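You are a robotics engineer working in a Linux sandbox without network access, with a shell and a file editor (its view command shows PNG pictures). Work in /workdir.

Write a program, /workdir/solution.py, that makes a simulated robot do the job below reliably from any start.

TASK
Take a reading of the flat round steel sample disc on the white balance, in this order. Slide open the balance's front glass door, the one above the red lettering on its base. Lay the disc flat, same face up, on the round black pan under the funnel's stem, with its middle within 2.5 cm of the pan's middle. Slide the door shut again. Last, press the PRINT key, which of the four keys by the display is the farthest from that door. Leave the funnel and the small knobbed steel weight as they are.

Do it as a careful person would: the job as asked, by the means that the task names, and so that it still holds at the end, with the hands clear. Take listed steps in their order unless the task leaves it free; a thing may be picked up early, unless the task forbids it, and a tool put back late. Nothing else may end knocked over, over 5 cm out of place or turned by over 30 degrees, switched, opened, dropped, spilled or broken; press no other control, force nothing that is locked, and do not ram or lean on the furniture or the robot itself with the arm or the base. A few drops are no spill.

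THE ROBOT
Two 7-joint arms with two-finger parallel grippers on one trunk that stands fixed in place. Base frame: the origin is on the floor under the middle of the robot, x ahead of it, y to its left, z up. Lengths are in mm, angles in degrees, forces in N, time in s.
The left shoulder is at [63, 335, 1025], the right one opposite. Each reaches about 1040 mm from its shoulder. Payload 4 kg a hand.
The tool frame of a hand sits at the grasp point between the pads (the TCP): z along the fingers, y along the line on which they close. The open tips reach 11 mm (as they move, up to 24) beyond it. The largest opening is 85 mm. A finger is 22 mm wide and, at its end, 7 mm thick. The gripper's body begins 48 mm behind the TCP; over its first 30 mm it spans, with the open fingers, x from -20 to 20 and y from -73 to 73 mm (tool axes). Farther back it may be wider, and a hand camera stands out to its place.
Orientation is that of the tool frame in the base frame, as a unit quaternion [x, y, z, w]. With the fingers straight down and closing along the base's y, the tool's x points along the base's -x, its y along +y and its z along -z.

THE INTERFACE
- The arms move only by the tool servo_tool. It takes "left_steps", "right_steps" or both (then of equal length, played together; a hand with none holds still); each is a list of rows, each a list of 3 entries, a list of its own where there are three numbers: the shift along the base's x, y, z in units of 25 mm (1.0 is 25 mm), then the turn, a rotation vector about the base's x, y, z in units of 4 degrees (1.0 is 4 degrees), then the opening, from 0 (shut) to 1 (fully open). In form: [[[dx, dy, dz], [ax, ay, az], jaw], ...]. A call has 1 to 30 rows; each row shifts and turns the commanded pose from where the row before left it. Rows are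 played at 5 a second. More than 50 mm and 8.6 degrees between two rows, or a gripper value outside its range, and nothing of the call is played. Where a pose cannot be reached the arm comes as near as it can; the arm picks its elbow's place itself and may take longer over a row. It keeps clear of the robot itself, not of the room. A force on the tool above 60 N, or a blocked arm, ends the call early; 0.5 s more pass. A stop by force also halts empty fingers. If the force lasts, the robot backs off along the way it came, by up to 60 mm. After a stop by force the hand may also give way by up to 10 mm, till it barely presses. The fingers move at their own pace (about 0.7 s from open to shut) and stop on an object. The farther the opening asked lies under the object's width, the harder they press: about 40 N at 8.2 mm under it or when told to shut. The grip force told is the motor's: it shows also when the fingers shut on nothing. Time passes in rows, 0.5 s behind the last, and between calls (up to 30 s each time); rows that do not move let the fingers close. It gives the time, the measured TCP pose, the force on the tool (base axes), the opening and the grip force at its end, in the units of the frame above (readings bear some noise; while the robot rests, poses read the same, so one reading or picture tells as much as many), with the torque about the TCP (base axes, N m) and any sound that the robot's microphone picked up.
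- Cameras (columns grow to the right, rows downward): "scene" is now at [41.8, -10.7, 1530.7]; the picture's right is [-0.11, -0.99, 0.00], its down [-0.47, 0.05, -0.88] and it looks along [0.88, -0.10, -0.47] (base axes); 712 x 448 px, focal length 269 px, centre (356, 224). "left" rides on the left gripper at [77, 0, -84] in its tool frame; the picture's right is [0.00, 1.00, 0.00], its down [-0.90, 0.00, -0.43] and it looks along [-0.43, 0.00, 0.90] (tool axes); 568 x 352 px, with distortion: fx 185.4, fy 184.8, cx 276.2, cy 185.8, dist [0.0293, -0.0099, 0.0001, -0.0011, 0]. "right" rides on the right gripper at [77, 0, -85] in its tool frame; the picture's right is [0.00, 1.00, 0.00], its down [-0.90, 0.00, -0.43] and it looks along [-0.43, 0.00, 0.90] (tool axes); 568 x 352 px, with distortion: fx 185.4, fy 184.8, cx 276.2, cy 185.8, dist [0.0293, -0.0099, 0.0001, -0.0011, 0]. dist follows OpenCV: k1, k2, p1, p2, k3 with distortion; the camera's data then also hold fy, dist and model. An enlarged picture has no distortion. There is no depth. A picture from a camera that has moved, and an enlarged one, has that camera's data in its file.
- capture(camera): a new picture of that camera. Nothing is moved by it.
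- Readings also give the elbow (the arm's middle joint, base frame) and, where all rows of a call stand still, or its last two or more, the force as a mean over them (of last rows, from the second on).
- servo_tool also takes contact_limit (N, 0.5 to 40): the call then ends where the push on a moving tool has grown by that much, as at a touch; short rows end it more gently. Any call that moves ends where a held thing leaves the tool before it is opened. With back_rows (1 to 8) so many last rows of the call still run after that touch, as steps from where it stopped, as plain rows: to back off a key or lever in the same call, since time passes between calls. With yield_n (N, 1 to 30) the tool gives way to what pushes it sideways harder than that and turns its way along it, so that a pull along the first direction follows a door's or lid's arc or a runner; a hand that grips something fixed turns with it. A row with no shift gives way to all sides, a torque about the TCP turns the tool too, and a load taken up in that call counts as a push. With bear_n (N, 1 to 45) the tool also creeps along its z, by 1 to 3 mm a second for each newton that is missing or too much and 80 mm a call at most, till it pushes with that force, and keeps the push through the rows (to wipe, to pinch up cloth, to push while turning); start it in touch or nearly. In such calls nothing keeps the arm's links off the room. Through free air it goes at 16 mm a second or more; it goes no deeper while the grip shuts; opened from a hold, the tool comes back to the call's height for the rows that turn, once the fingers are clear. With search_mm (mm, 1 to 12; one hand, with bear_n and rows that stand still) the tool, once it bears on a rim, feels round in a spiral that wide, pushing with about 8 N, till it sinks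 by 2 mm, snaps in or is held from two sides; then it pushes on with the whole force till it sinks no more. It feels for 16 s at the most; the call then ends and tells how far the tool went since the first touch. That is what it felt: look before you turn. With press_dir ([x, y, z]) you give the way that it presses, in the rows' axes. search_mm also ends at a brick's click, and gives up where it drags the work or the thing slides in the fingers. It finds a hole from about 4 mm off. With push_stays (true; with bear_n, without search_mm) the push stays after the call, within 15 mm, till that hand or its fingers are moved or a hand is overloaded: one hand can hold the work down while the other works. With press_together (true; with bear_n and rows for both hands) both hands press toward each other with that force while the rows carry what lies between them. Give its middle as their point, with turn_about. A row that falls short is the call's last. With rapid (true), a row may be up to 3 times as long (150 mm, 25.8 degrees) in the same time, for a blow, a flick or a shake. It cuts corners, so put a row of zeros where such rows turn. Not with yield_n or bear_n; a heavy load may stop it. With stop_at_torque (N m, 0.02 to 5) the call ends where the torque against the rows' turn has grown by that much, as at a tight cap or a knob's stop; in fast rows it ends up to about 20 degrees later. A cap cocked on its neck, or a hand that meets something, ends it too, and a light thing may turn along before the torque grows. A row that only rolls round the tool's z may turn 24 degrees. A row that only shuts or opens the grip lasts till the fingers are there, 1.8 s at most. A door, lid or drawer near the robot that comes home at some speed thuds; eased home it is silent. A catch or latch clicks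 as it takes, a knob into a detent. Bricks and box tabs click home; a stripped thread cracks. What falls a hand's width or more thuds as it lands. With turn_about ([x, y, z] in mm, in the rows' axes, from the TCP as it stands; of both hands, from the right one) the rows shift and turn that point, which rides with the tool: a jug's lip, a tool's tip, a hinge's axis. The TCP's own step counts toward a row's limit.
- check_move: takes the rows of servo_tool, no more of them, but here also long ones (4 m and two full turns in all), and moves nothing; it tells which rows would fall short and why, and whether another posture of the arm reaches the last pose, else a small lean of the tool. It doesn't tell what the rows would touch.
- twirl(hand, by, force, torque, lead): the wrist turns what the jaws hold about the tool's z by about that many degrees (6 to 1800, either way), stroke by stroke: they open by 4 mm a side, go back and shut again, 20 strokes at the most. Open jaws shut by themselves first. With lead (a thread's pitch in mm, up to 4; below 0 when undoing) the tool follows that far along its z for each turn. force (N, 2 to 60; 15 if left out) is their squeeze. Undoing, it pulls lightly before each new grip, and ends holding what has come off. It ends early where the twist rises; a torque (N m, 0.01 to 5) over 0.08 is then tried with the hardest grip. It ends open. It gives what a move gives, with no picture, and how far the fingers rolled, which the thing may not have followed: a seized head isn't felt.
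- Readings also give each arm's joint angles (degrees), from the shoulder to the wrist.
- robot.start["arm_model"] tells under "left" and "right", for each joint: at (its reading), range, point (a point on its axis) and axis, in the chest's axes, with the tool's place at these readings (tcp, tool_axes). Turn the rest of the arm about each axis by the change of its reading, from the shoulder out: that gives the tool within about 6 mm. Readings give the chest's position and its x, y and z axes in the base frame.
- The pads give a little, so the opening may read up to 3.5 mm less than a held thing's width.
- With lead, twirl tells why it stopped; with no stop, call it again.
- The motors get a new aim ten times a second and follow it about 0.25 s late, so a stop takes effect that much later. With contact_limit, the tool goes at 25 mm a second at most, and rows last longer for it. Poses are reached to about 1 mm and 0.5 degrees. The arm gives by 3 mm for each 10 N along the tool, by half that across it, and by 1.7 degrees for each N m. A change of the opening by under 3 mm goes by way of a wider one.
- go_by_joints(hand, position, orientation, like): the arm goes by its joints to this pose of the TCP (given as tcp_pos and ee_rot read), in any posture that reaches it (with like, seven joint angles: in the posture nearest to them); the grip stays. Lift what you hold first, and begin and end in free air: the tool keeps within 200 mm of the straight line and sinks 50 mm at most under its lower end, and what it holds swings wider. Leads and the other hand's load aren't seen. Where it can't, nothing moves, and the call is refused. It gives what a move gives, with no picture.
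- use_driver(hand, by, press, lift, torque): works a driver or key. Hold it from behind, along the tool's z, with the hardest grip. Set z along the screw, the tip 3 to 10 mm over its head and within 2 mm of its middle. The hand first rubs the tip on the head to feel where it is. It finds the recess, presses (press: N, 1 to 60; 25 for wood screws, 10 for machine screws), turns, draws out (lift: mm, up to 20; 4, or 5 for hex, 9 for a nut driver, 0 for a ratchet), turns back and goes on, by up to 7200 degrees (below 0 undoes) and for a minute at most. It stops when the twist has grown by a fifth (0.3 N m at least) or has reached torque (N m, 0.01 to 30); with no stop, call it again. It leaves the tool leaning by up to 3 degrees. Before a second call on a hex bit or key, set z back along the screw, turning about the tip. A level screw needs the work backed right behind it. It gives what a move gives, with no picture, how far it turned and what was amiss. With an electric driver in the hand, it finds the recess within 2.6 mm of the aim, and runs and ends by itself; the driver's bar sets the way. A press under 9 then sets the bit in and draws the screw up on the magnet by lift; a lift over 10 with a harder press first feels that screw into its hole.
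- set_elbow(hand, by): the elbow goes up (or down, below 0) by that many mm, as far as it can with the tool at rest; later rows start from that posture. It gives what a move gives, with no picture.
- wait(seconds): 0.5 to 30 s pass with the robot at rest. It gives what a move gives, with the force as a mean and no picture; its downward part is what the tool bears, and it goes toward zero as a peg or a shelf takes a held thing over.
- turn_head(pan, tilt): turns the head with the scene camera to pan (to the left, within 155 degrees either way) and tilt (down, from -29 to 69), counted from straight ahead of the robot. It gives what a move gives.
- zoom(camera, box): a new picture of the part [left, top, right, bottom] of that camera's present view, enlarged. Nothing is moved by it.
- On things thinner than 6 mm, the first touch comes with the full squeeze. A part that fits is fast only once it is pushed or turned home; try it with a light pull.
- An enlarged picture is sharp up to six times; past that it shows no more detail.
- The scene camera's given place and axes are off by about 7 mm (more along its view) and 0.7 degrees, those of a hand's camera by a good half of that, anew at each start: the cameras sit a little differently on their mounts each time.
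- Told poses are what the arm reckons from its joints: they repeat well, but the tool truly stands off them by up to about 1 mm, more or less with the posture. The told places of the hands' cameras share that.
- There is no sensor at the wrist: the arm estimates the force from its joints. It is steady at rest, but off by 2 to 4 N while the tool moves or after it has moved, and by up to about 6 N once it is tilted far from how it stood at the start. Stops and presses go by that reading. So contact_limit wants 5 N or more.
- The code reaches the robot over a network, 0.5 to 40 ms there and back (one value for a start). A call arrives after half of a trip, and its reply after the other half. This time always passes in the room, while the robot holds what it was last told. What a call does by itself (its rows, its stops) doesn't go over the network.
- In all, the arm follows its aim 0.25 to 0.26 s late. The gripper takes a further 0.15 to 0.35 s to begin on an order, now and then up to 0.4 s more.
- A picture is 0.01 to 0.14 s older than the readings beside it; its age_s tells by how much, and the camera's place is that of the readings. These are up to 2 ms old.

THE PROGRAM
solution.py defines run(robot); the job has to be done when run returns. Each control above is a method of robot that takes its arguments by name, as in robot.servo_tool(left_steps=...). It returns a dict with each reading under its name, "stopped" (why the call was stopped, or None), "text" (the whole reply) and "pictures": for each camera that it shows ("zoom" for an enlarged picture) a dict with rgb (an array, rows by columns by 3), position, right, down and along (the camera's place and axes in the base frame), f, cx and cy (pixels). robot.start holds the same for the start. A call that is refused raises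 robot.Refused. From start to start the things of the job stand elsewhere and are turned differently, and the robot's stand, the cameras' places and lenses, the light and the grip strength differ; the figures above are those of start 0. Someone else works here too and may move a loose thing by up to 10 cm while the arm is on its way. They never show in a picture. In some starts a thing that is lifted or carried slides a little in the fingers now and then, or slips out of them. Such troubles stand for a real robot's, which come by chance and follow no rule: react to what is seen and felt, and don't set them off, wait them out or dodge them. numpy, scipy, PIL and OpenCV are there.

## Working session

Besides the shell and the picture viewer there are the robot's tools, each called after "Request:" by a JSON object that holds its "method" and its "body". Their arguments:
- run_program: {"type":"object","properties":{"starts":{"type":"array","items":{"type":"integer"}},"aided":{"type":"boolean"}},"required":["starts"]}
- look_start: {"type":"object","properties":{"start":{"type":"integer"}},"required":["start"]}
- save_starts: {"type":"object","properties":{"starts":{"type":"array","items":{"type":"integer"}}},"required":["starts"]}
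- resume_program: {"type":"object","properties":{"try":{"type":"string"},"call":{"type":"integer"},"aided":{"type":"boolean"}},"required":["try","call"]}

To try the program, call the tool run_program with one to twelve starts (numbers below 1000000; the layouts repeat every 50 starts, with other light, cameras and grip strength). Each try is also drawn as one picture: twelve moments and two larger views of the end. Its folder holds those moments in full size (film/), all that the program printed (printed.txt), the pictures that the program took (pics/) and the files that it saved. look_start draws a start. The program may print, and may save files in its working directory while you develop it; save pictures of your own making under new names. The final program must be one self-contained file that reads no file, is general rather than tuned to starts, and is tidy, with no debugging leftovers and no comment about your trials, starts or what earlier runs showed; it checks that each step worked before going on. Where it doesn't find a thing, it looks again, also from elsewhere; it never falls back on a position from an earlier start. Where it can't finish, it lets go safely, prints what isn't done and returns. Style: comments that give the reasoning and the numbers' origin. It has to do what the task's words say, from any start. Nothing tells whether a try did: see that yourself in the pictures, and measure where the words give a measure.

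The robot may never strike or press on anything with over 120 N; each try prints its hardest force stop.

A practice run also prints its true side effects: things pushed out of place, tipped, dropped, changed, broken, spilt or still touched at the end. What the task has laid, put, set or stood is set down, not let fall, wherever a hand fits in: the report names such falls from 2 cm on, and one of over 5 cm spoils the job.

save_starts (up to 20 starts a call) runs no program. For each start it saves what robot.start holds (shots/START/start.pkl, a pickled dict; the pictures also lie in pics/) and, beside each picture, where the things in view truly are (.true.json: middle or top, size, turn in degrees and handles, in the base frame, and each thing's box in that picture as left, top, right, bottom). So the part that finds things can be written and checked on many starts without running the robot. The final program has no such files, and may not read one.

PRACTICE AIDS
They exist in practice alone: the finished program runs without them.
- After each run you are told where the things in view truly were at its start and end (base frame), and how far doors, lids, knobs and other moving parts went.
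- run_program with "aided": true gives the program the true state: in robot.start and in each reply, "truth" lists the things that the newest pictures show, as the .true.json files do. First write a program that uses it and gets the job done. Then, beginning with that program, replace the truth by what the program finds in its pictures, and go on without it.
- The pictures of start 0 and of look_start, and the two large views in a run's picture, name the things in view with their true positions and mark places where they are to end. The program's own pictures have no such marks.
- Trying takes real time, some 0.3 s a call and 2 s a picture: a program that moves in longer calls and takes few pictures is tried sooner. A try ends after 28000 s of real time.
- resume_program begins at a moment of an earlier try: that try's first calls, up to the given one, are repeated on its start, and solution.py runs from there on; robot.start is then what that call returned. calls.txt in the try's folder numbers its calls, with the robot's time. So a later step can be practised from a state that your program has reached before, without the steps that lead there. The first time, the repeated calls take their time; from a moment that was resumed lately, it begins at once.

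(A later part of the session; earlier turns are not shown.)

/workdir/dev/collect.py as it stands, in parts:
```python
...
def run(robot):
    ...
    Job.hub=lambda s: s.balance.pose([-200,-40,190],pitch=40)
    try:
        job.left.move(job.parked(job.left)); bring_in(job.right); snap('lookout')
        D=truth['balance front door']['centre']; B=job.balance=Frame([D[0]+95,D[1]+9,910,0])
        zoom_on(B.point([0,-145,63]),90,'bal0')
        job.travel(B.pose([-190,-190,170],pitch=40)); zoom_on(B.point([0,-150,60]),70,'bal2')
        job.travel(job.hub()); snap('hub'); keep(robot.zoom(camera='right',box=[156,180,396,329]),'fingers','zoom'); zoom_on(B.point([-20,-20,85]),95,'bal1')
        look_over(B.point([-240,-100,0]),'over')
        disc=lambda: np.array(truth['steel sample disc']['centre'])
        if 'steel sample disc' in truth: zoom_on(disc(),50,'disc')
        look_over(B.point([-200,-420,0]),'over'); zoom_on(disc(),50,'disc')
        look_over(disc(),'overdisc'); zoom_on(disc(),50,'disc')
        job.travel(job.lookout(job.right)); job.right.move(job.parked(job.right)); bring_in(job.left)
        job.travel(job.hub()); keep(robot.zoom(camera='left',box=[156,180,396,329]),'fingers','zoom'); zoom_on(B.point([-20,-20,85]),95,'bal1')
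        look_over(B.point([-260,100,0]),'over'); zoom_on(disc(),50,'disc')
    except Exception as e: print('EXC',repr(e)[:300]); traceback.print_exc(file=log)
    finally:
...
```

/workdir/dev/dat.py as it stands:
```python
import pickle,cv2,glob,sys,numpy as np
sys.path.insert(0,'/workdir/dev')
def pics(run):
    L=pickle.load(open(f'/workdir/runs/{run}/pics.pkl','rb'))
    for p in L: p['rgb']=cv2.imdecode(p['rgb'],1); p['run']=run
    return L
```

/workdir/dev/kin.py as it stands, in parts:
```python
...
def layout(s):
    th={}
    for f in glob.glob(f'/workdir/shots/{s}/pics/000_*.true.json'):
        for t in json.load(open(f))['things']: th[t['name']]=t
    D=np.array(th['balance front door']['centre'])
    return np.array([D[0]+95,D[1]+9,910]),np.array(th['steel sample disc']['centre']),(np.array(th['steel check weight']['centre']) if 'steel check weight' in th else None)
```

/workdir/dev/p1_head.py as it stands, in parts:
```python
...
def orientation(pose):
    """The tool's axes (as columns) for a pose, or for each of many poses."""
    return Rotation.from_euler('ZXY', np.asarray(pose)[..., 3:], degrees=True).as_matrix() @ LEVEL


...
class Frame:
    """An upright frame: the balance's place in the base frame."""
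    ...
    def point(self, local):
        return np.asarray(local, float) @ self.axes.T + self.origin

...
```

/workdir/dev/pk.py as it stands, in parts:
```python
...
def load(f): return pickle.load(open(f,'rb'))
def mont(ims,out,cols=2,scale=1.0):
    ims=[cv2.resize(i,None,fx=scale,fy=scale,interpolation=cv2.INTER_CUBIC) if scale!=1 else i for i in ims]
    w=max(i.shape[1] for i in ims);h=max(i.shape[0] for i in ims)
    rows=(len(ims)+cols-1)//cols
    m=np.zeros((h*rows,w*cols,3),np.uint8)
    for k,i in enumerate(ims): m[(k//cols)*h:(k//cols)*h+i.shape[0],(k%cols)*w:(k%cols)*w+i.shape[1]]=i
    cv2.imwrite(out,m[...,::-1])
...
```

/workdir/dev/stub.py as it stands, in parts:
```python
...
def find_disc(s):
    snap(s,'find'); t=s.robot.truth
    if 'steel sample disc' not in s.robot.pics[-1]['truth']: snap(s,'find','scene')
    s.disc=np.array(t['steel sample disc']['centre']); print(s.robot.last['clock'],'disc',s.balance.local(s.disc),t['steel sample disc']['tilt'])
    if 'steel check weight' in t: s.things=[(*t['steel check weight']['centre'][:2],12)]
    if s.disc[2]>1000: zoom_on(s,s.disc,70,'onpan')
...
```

View /workdir/pics/v.png

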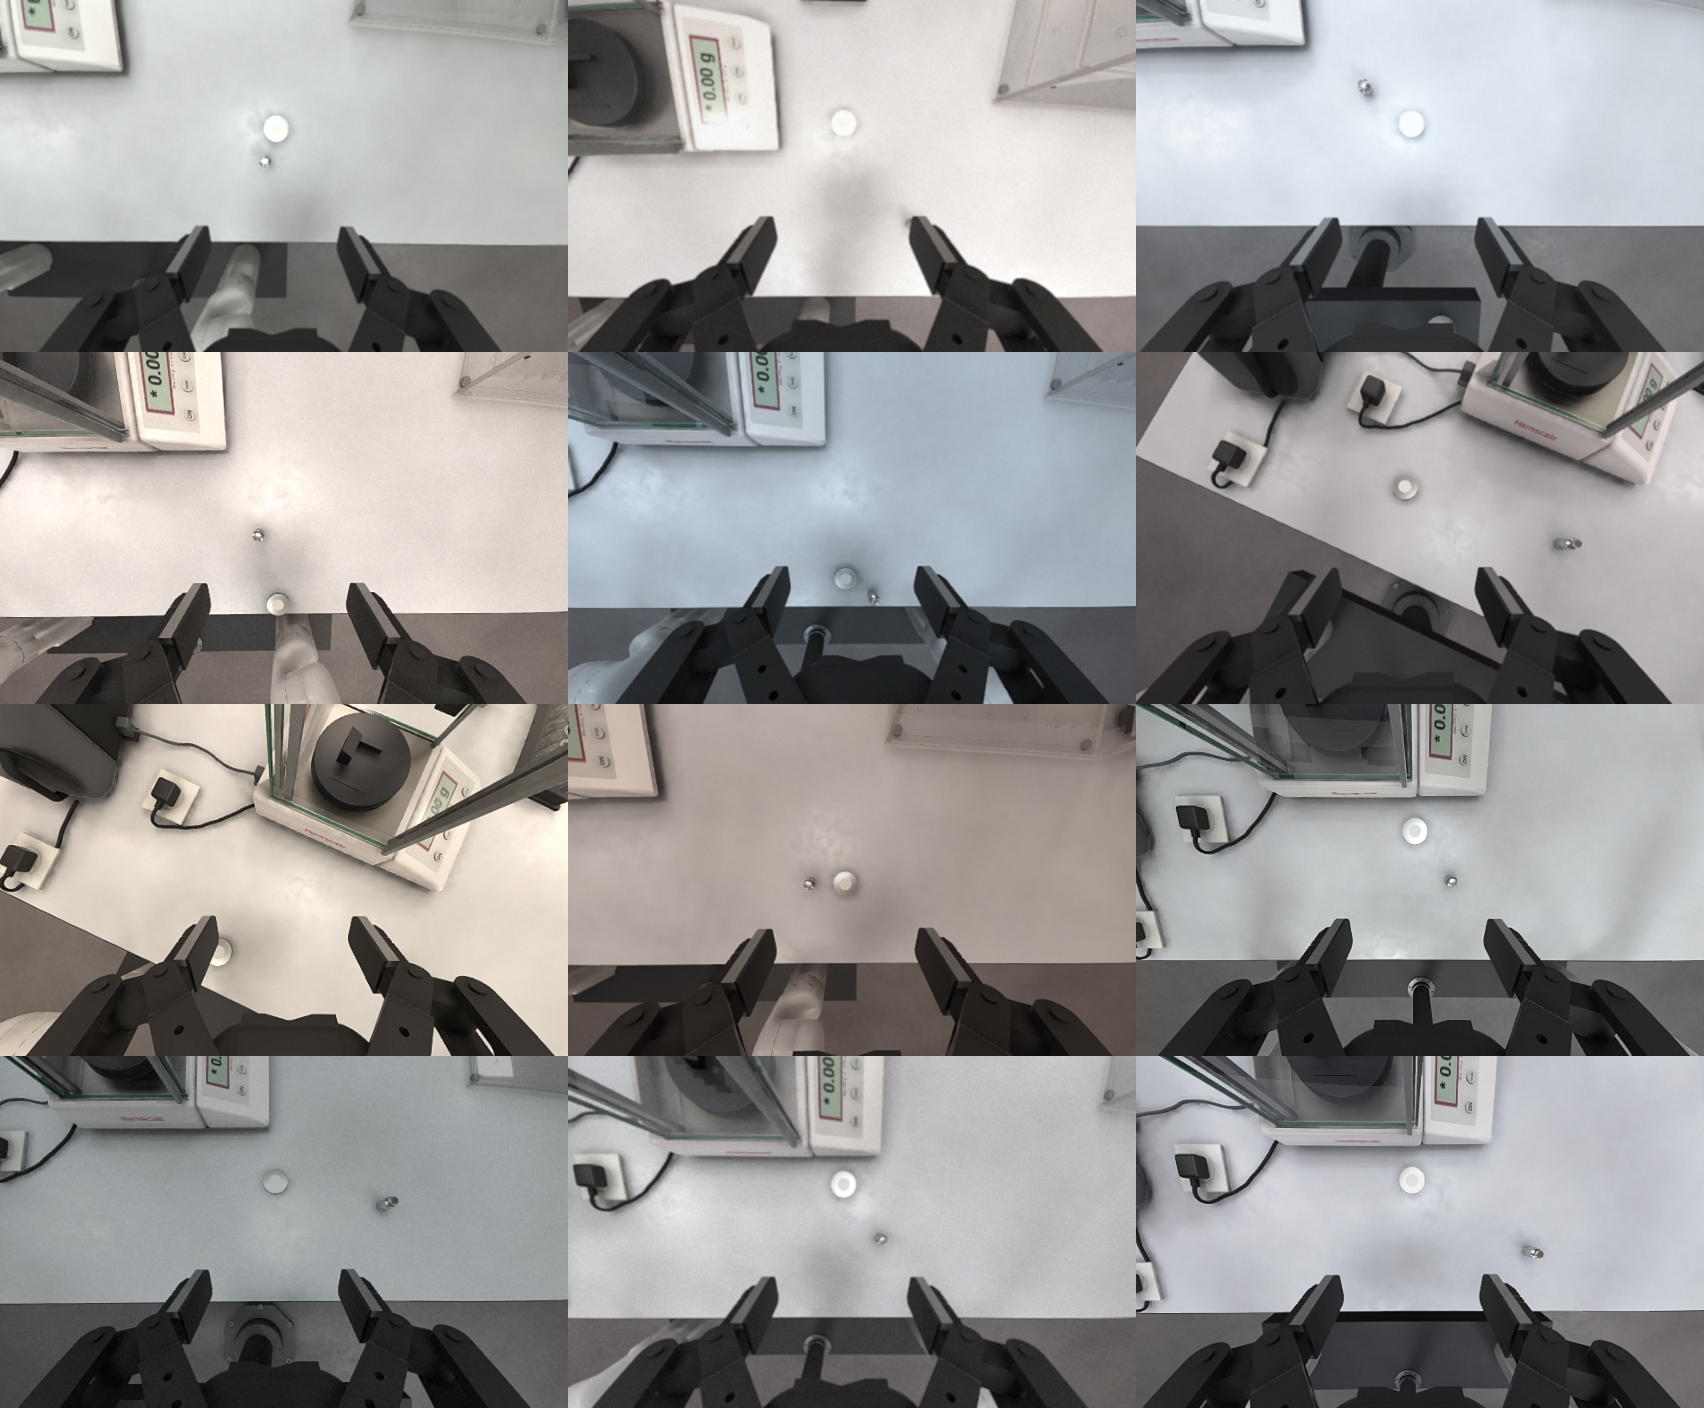

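```bash
cd /workdir; cat > dev/v0.py <<'E'
exec(open('/workdir/dev/p1_head.py').read())
import sys; sys.path.insert(0,'/workdir/dev')
from dat import pics
from pk import mont
np.set_printoptions(precision=2,suppress=True,linewidth=160)
class Picture:
    def __init__(self, data, mount):
        self.data, self.mount = data, mount
        self.rgb = data['rgb'].astype(np.float32)
        self.gray = cv2.GaussianBlur(self.rgb.mean(axis=2), (0, 0), 1.0)
        self.axes = np.array([data['right'], data['down'], data['along']])
    def pixels(self, points, mount=None):
        mount = self.mount if mount is None else mount
        data = self.data
        seen = ((points - data['position']) @ self.axes.T - mount[:3]) @ Rotation.from_rotvec(mount[3:], degrees=True).as_matrix()
        flat = seen[..., :2] / np.maximum(seen[..., 2:], 1)
        if data.get('dist') is not None:
            square = np.minimum((flat ** 2).sum(axis=-1, keepdims=True), 4)
            flat = flat * (1 + data['dist'][0] * square + data['dist'][1] * square ** 2)
        return flat * data['f'] + [data['cx'], data['cy']]
def sample(image, pixels):
    return ndimage.map_coordinates(image, [pixels[..., 1], pixels[..., 0]], order=1, cval=np.nan)
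def Bof(L):
    D=L[0]['all']['balance front door']['centre']; return Frame([D[0]+95,D[1]+9,910,0])
STARTS=(16,2,7,5,43,46,42,39,18,25,10,33)
def draw(pic,pts,scale=2,col=(255,255,0),im=None):
    if im is None: im=cv2.resize(pic.data['rgb'],None,fx=scale,fy=scale,interpolation=cv2.INTER_CUBIC)
    for u,v in pts.reshape(-1,2):
        if np.isfinite(u): cv2.circle(im,(int(round((u+.5)*scale-.5)),int(round((v+.5)*scale-.5))),1,col,-1)
    return im
E
python - <<'E'
exec(open('dev/v0.py').read())
ims=[]
for s in (5,43):
    L=pics(f'010_start{s}')
    for t in ('fingers','bal1','bal2'):
        p=[p for p in L if p['tag']==t][0]
        im=cv2.resize(p['rgb'],None,fx=1.6,fy=1.6,interpolation=cv2.INTER_CUBIC)
        ims.append((255*(im/255.)**0.7).astype(np.uint8))
mont([ims[i] for i in (0,3,1,4,2,5)],'pics/v.png',2,1)
E
```

```text
(no output)
```

View /workdir/pics/v.png

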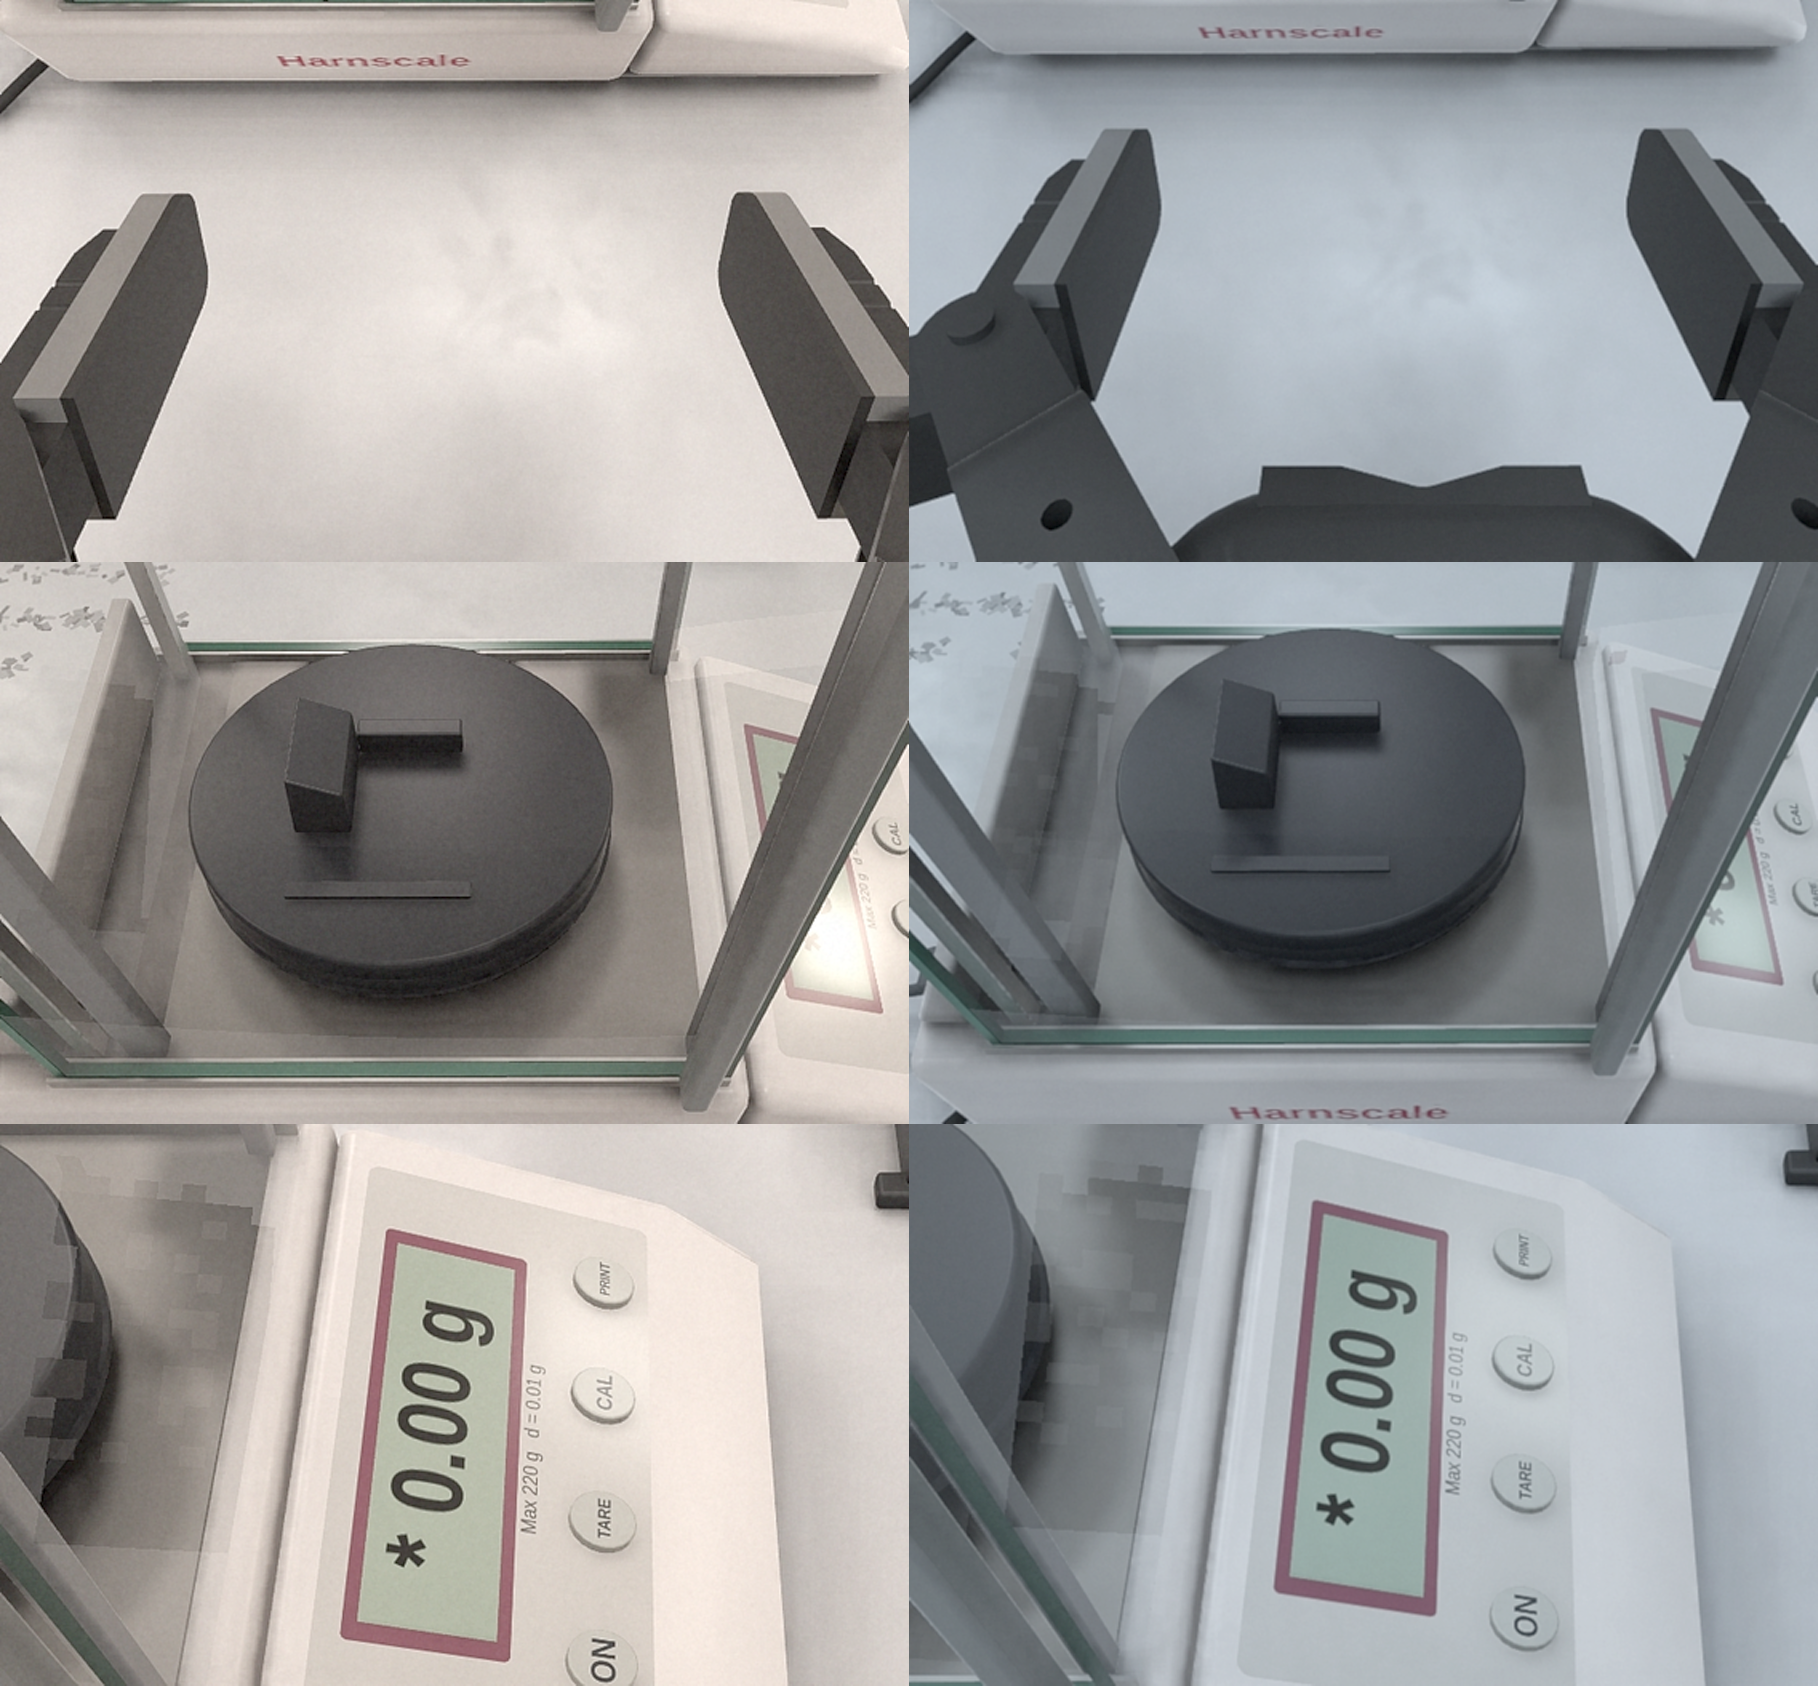

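```bash
cd /workdir; cat > dev/v1.py <<'E'
exec(open('/workdir/dev/v0.py').read())
def outline(corners, count):
    """pairs of points along lines"""
    corners=np.asarray(corners,float)
    t=(np.arange(count)+0.5)/count
    t=np.stack([t,t+0.01],1)[...,None]
    return np.vstack([a+(b-a)*t for a,b in zip(corners,corners[1:])])
def arc(radius,z,a0,a1,count):
    a=np.radians(np.linspace(a0,a1,count)[:,None]+[0,0.1*np.sign(a1-a0)])
    return np.stack([radius*np.cos(a),radius*np.sin(a),z+0*a],-1)
def find_edges(pic,pairs,reach):
    here=pairs[:,0]; t=pairs[:,1]-here; t/=np.linalg.norm(t,axis=1,keepdims=True)
    n=np.c_[-t[:,1],t[:,0]]   # right of travel in the picture (y down)
    d=np.arange(-reach-1,reach+1.01,0.5)
    prof=sum(sample(pic.gray,here[:,None]+d[:,None]*n[:,None]+k*t[:,None]) for k in(-2,0,2))/3
    g=np.nan_to_num(prof[:,4:]-prof[:,:-4]); d=d[2:-2]
    k=np.argmax(g*(1-0.4*(d/reach)**2),1); i=np.arange(len(k))
    k=np.clip(k,1,len(d)-2)
    a,b,c=g[i,k-1],g[i,k],g[i,k+1]
    off=d[k]+0.5*np.clip(0.5*(a-c)/np.minimum(a-2*b+c,-1e-6),-1,1)
    return here+off[:,None]*n,n,b
G0=dict(top=-1.0,tip=11.0,low=-11.0,iy=42.5,R=68.0,Z=96.0,dx0=-63.0,dx1=63.0,y0=-164.0,y1=-128.5,z0=57.2,z1=67.6,w=4.0)
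def finger_edges(g):
    E=[]
    for s in(-1,1):
        y=s*g['iy']; tx,tz=11+0.82*g['top'],g['tip']+0.57*g['top']
        e=np.vstack([outline([[tx,y+s*5.5,tz],[tx,y+s*1.5,tz]],8),outline([[6,y,g['tip']],[-6,y,g['tip']]],8),outline([[g['low'],y,5],[g['low'],y,-22]],16)])
        E.append(e[:,::s])
    return np.vstack(E)
def pan_edges(g): return arc(g['R'],g['Z'],-95,95,40)
def display_edges(g):
    E=[]
    for inset,way in((0,1),(g['w'],-1)):
        u=np.array([0,g['y1']-g['y0'],g['z1']-g['z0']]); L=np.linalg.norm(u); u=u/L
        o=np.array([0,g['y0'],g['z0']])
        c=[o+[x,0,0]+u*v for x,v in((g['dx0']+inset,inset),(g['dx1']-inset,inset),(g['dx1']-inset,L-inset),(g['dx0']+inset,L-inset))]
        e=[]
        for a,b,n in((0,1,12),(1,2,6),(2,3,12),(3,0,6)):
            w=(c[b]-c[a]); w=w/np.linalg.norm(w)*4
            e.append(outline([c[a]+w,c[b]-w],n))
        E.append(np.vstack(e)[:,::way])
    return np.vstack(E)
E
python - <<'E'
exec(open('dev/v1.py').read())
ims=[]
for s in (5,43):
    L=pics(f'010_start{s}'); B=Bof(L)
    for t in ('fingers','bal1','bal2'):
        p=[p for p in L if p['tag']==t][0]; P=Picture(p,np.zeros(6))
        E=finger_edges(G0)@orientation(p['pose']).T+p['pose'][:3] if t=='fingers' else B.point(pan_edges(G0) if t=='bal1' else display_edges(G0))
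        px=P.pixels(E); tg,n,st=find_edges(P,px,30 if t=='fingers' else 14)
        im=draw(P,px[:,0],1); draw(P,px[:,0]+4*n,1,(0,0,255),im); draw(P,tg,1,(255,0,0),im); ims.append(im)
mont(ims,'pics/v.png',3,1)
E
```

```text
(no output)
```

View /workdir/pics/v.png

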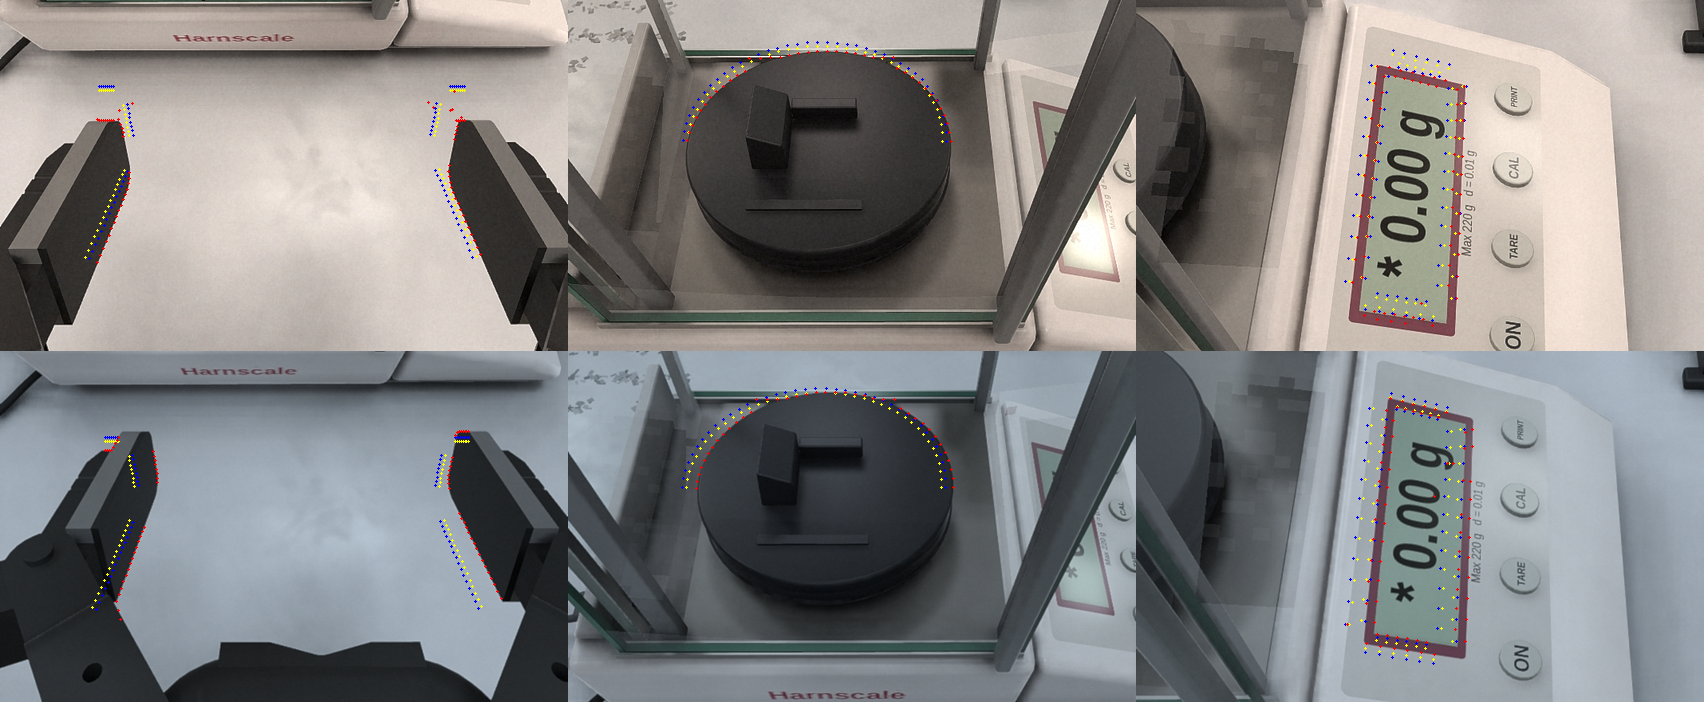

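```bash
cd /workdir; cat >> dev/v1.py <<'E'
def match(pic,pairs,reach):
    here=pairs[:,0]; t=pairs[:,1]-here; t/=np.linalg.norm(t,axis=1,keepdims=True); n=np.c_[-t[:,1],t[:,0]]
    r=np.arange(-reach,reach+.1,2.0); sh=np.stack(np.meshgrid(r,r),-1).reshape(-1,1,2)
    g=np.nan_to_num(sample(pic.gray,here+sh+2*n)-sample(pic.gray,here+sh-2*n))
    sc=np.tanh(g/30).mean(1); k=sc.argmax()
    return (*find_edges(pic,pairs+sh[k],5),sc[k])
def groups(L,cam,g,B):
    out=[]
    for p in L:
        if p['cam']!=cam: continue
        if p['tag']=='fingers':
            E=finger_edges(g)@orientation(p['pose']).T+p['pose'][:3]; out+=[(p,E[:32]),(p,E[32:])]
        if p['tag']=='bal1': out.append((p,B.point(pan_edges(g))))
        if p['tag'] in('bal2','bal0'): out.append((p,B.point(display_edges(g))))
    return out
E
cat > dev/ba.py <<'E'
exec(open('/workdir/dev/v1.py').read())
from scipy.optimize import least_squares
D=[]
for s in STARTS:
    L=pics(f'010_start{s}')
    for p in L: p['P']=Picture(p,np.zeros(6))
    for cam in('right','left'): D.append((s,L,cam,Bof(L)))
keys=list(G0); g=dict(G0); M=np.zeros((len(D),6))
GS=dict(top=2,tip=1,low=1,iy=.5,R=2,Z=.3,dx0=5,dx1=5,y0=5,y1=5,z0=5,z1=5,w=2)
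SP=np.array([4,4,7,.4,.4,.4])
for reach in(50,10,4):
    T=[[match(p['P'],p['P'].pixels(E,M[i]),reach) for p,E in groups(L,cam,g,B)] for i,(s,L,cam,B) in enumerate(D)]
    def res(x,det=False):
        g=dict(zip(keys,x[:len(keys)])); M=x[len(keys):].reshape(-1,6); r=[]
        for i,(s,L,cam,B) in enumerate(D):
            for (p,E),(tg,n,st,sc) in zip(groups(L,cam,g,B),T[i]):
                e=((p['P'].pixels(E[:,0],M[i])-tg)*n).sum(1)*(st>4)
                r.append(e if det else np.sign(e)*np.sqrt(2*np.log1p(e*e/2))/3)
        if det: return r
        return np.concatenate(r+[(M/SP).ravel(),[(g[k]-G0[k])/GS[k] for k in keys]])
    x0=np.r_[[g[k] for k in keys],M.ravel()]
    sizes=[sum(len(t[0]) for t in Ti) for Ti in T]; S=np.zeros((len(res(x0)),len(x0)),bool); S[:,:len(keys)]=1; o=0
    for i,n in enumerate(sizes): S[o:o+n,len(keys)+6*i:len(keys)+6*i+6]=1; o+=n
    for j in range(M.size): S[o+j,len(keys)+j]=1
    x=least_squares(res,x0,jac_sparsity=S,x_scale='jac',max_nfev=25).x
    g=dict(zip(keys,x[:len(keys)])); M=x[len(keys):].reshape(-1,6)
    print({k:round(float(v),2) for k,v in g.items()})
r=res(x,True); o=0
for i,(s,L,cam,B) in enumerate(D):
    n=len(T[i]); print(s,cam,M[i],np.array([np.median(abs(e)) for e in r[o:o+n]]),np.array([t[3] for t in T[i]])); o+=n
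print(M.mean(0),M.std(0))
import pickle; pickle.dump((g,{(s,cam):M[i] for i,(s,L,cam,B) in enumerate(D)}),open('/workdir/dev/ba.pkl','wb'))
E
time python dev/ba.py
```

```text
{'top': -1.93, 'tip': 10.22, 'low': -10.97, 'iy': 42.9, 'R': 69.65, 'Z': 95.85, 'dx0': -62.39, 'dx1': 62.48, 'y0': -163.6, 'y1': -127.2, 'z0': 55.69, 'z1': 66.19, 'w': 3.43}
{'top': -1.97, 'tip': 10.03, 'low': -10.98, 'iy': 42.91, 'R': 69.78, 'Z': 95.86, 'dx0': -62.24, 'dx1': 62.45, 'y0': -163.63, 'y1': -127.22, 'z0': 55.83, 'z1': 66.32, 'w': 3.43}
{'top': -1.97, 'tip': 10.03, 'low': -10.98, 'iy': 42.91, 'R': 69.79, 'Z': 95.86, 'dx0': -62.24, 'dx1': 62.46, 'y0': -163.63, 'y1': -127.22, 'z0': 55.83, 'z1': 66.32, 'w': 3.43}
16 right [ 0.65 -4.32 -5.46 -0.2   0.23 -0.38] [0.46 0.44 0.07 0.05 0.39] [0.95 0.93 0.99 0.99 0.86]
16 left [-2.52 -3.23  0.54  0.27 -0.17  0.09] [0.12 0.11 0.28] [0.99 0.99 0.84]
2 right [ 1.64  1.7   1.06 -0.39 -0.25  0.11] [0.32 0.48 0.21 0.13 0.83] [0.93 0.95 0.99 1.   0.83]
2 left [ 4.96  2.11 -7.46  0.26  0.06 -0.19] [0.12 0.08 0.35] [0.99 0.99 0.88]
7 right [ 2.65  1.05  2.72 -0.54 -0.21  0.23] [0.32 0.4  0.24 0.38 1.45] [0.89 0.94 0.99 0.99 0.86]
7 left [ 0.13 -0.38 -9.65 -0.21 -0.61 -0.31] [0.15 0.11 0.31] [0.98 0.99 0.86]
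5 right [-1.33 -5.14  3.75  0.12 -0.22  0.24] [0.33 0.4  0.1  0.06 0.36] [0.97 0.92 1.   1.   0.8 ]
5 left [ 1.71 -2.7  -4.11 -0.04 -0.5  -0.05] [0.11 0.09 0.36] [0.99 1.   0.82]
43 right [-5.13  3.18 -7.19  0.03  0.08 -0.12] [0.43 0.62 0.18 0.28 0.22] [0.94 0.92 0.99 0.99 0.81]
43 left [ 4.11 -0.94 -5.54  0.05 -0.32 -0.36] [0.07 0.09 0.26] [0.98 0.99 0.77]
46 right [ 3.16  2.72  1.5  -0.11 -0.15  0.12] [0.46 0.47 0.16 0.11 0.65] [0.94 0.9  0.99 0.98 0.76]
46 left [ 0.16  0.89 -3.48  0.23 -0.04 -0.1 ] [0.1  0.05 0.28] [0.98 0.98 0.82]
42 right [-3.99  3.73 -1.41 -0.43 -0.34 -0.05] [0.24 0.64 0.06 0.09 0.93] [0.96 0.89 0.99 0.99 0.85]
42 left [ 1.55 -1.52 -5.98  0.34 -0.61 -0.09] [0.39 0.35 0.4 ] [0.99 0.99 0.86]
39 right [ 0.36 -1.19  7.08 -0.09 -0.33  0.66] [0.54 0.6  0.1  0.23 0.38] [0.93 0.86 0.99 0.99 0.82]
39 left [ -3.13   0.64 -12.47   0.1   -0.26   0.05] [0.27 0.2  0.3 ] [0.97 0.99 0.83]
18 right [-3.06  3.29 -0.36 -0.03 -0.55 -0.08] [0.26 0.56 0.25 0.33 0.54] [0.95 0.91 0.99 0.99 0.82]
18 left [ 0.37 -1.26 -0.48  0.1  -0.33 -0.15] [0.1  0.08 0.3 ] [0.99 1.   0.82]
25 right [ 0.5   2.88 -4.84  0.13  0.06  0.13] [0.24 0.26 0.12 0.28 0.65] [0.9  0.87 0.98 0.98 0.72]
25 left [ 1.08  0.63 -4.76 -0.24 -0.19  0.01] [0.1  0.07 0.26] [1.   1.   0.84]
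10 right [-0.17 -0.11 -2.55  0.22  0.37 -0.55] [0.78 0.66 0.38 0.33 1.02] [0.95 0.89 0.99 0.98 0.82]
10 left [-0.46 -0.32 -5.98 -0.18 -0.39  0.01] [0.26 0.23 0.28] [0.99 0.99 0.83]
33 right [ 1.75  1.32  4.22 -0.18 -0.17  0.31] [0.36 0.36 0.18 0.19 0.27] [0.96 0.91 1.   1.   0.83]
33 left [ 3.51 -0.81 -0.32 -0.22  0.13 -0.03] [0.07 0.1  0.3 ] [0.99 0.99 0.84]
[ 0.35  0.09 -2.55 -0.04 -0.2  -0.02] [2.51 2.35 4.61 0.23 0.25 0.25]
real	0m18.172s
user	0m17.301s
sys	0m0.974s
```

```bash
cd /workdir; python - <<'E'
exec(open('dev/v1.py').read())
import pickle
from kin import layout
def tints(P):
    rgb=cv2.GaussianBlur(P.rgb,(0,0),0.8)+10
    bright=rgb[P.gray>np.median(P.gray)]
    rgb=rgb/np.median(bright,axis=0)
    r,g,b=np.moveaxis(rgb,-1,0)
    return g-(r+b)/2,r-g
res=[];ims=[]
def test(name,p,B):
    P=Picture(p,np.zeros(6)); gr,rd=tints(P)
    c=P.pixels(B+[0,-145,61])
    g2=np.maximum(cv2.GaussianBlur(gr,(0,0),4),0); r2=cv2.GaussianBlur(np.maximum(rd-0.02,0),(0,0),7)
    sc=g2*np.sqrt(r2)
    pk=np.argwhere((sc==ndimage.maximum_filter(sc,41))&(sc>0)); pk=pk[np.argsort(-sc[tuple(pk.T)])][:4]
    d=np.linalg.norm(pk[:,::-1]-c,axis=1)
    print(name,c.round(),d.round(),(sc[tuple(pk.T)]*1000).round(1))
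for s in STARTS:
    L=pics(f'010_start{s}'); test(s,L[0],Bof(L).origin)
for s in range(0,50,2):
    d=pickle.load(open(f'shots/{s}/start.pkl','rb')); test(f'st{s}',d['pictures']['right'],layout(s)[0])
E
```

```text
16 [221. 128.] [ 16.  70. 173. 160.] [4.7 0.8 0.2 0.2]
2 [288. 111.] [ 11.  61. 263. 350.] [2.2 0.8 0.2 0.1]
7 [196.  41.] [  4. 162. 120.  89.] [2.  1.  0.8 0.6]
5 [242. 147.] [ 20.  12. 203. 222.] [5.5 4.4 1.6 1.2]
43 [170. 146.] [ 16.  17.  79. 295.] [5.1 3.7 1.  0.4]
46 [224.  94.] [ 10.  60. 243. 356.] [4.3 0.6 0.2 0.1]
42 [193. 147.] [ 13.  19. 165.  72.] [6.1 4.4 0.8 0.7]
39 [195. 146.] [ 17.  15.  80. 167.] [6.  4.4 1.1 0.4]
18 [194. 146.] [ 16.  17.  71. 163.] [5.7 4.4 1.  0.6]
25 [212.  52.] [  8.  51. 108. 383.] [3.7 0.8 0.4 0.3]
10 [219. 148.] [ 17.  14. 249.  76.] [4.6 3.6 1.  0.9]
33 [224.  94.] [ 10.  67. 356. 370.] [5.  0.9 0.1 0. ]
st0 [305. 320.] [ 11.  44. 344. 262.] [1.6 0.5 0.2 0.1]
st2 [304. 279.] [ 12. 105. 211. 360.] [3.7 0.6 0.1 0.1]
st4 [295. 285.] [ 11.  44. 112. 274.] [3.2 0.4 0.3 0. ]
st6 [300. 244.] [12. 67. 63. 86.] [4.6 1.6 0.5 0.4]
st8 [315. 280.] [ 14. 220. 256.  76.] [4.4 3.1 0.7 0.5]
st10 [305. 250.] [ 12.  69. 256. 295.] [4.  0.9 0.3 0.1]
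st12 [322. 302.] [  5. 113. 372. 316.] [4.  0.3 0.3 0.2]
st14 [283. 281.] [  9.  57. 278. 233.] [3.3 0.8 0.3 0. ]
st16 [362. 258.] [ 67. 225. 312.  27.] [0.6 0.4 0.2 0.1]
st18 [308. 239.] [ 15.  71. 265.  46.] [5.1 1.3 0.8 0.4]
st20 [317. 324.] [  5. 340. 303. 235.] [2.8 0.1 0.1 0.1]
st22 [316. 280.] [ 12. 210.  87. 256.] [3.6 0.8 0.3 0.1]
st24 [314. 329.] [  5.  44. 336. 359.] [2.6 0.5 0.4 0.4]
st26 [314. 328.] [ 10.  51. 352. 241.] [1.2 0.6 0.3 0.2]
st28 [323. 282.] [ 11. 223.  80. 253.] [3.4 1.  0.5 0.3]
st30 [313. 247.] [ 15.  73. 274. 271.] [4.3 1.  0.3 0.1]
st32 [314. 279.] [ 11. 123. 211.  98.] [4.1 0.3 0.2 0.1]
st34 [307. 320.] [ 54.  21. 357. 310.] [0.4 0.3 0.3 0.2]
st36 [321. 331.] [ 52. 238. 259. 280.] [0.5 0.3 0.2 0.2]
st38 [308. 296.] [ 10.  47. 331. 364.] [4.2 0.4 0.1 0.1]
st40 [315. 270.] [ 12. 248.  77. 374.] [3.9 1.9 0.7 0. ]
st42 [304. 246.] [ 18.  78. 269. 259.] [5.4 1.  1.  0.4]
st44 [303. 245.] [ 15.  76. 257. 137.] [4.9 1.2 0.3 0.2]
st46 [286. 292.] [ 11.  56. 250. 281.] [3.2 0.4 0.1 0. ]
st48 [322. 308.] [  5. 232.  41. 348.] [2.9 0.3 0.2 0.2]
```

```bash
cd /workdir; python - <<'E'
exec(open('dev/v1.py').read())
import pickle
g,M=pickle.load(open('dev/ba.pkl','rb'))
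ims=[]
for s in STARTS:
    L=pics(f'010_start{s}'); D=np.array(L[0]['all']['steel sample disc']['centre'])
    for p in L:
        if p['tag']!='disc': continue
        P=Picture(p,M[(s,p['cam'])]); r=np.arange(-40,40,0.4)
        G=D+np.stack([*np.meshgrid(-r,-r,indexing='ij'),4+np.zeros((len(r),len(r)))],-1)
        uv=P.pixels(G).astype(np.float32); im=cv2.remap(p['rgb'],uv[...,0],uv[...,1],cv2.INTER_LINEAR)
        for a in np.arange(0,6.28,0.4):
            for R in(25,12): cv2.circle(im,(int(100+R*2.5*np.cos(a)),int(100+R*2.5*np.sin(a))),1,(255,0,0),-1)
        v=p['position']-D; cv2.putText(im,f"{s} {np.degrees(np.arctan2(np.hypot(*v[:2]),v[2])):.0f}",(2,12),0,0.45,(255,0,0)); ims.append(im)
print(len(ims)); print(L[0]['all']['steel sample disc'],L[0]['all']['steel check weight'])
mont(ims,'pics/v.png',9,1)
E
```

```text
45
{'name': 'steel sample disc', 'centre': [575.0, -15.0, 914.0], 'size': [50.0, 50.0, 8.0], 'yaw': 153.0, 'tilt': 0, 'foot_top_z': [910.0, 918.0]} {'name': 'steel check weight', 'centre': [437.0, -250.0, 930.0], 'size': [22.0, 22.0, 40.0], 'yaw': -90.0, 'tilt': 0, 'foot_top_z': [910.0, 950.0]}
```

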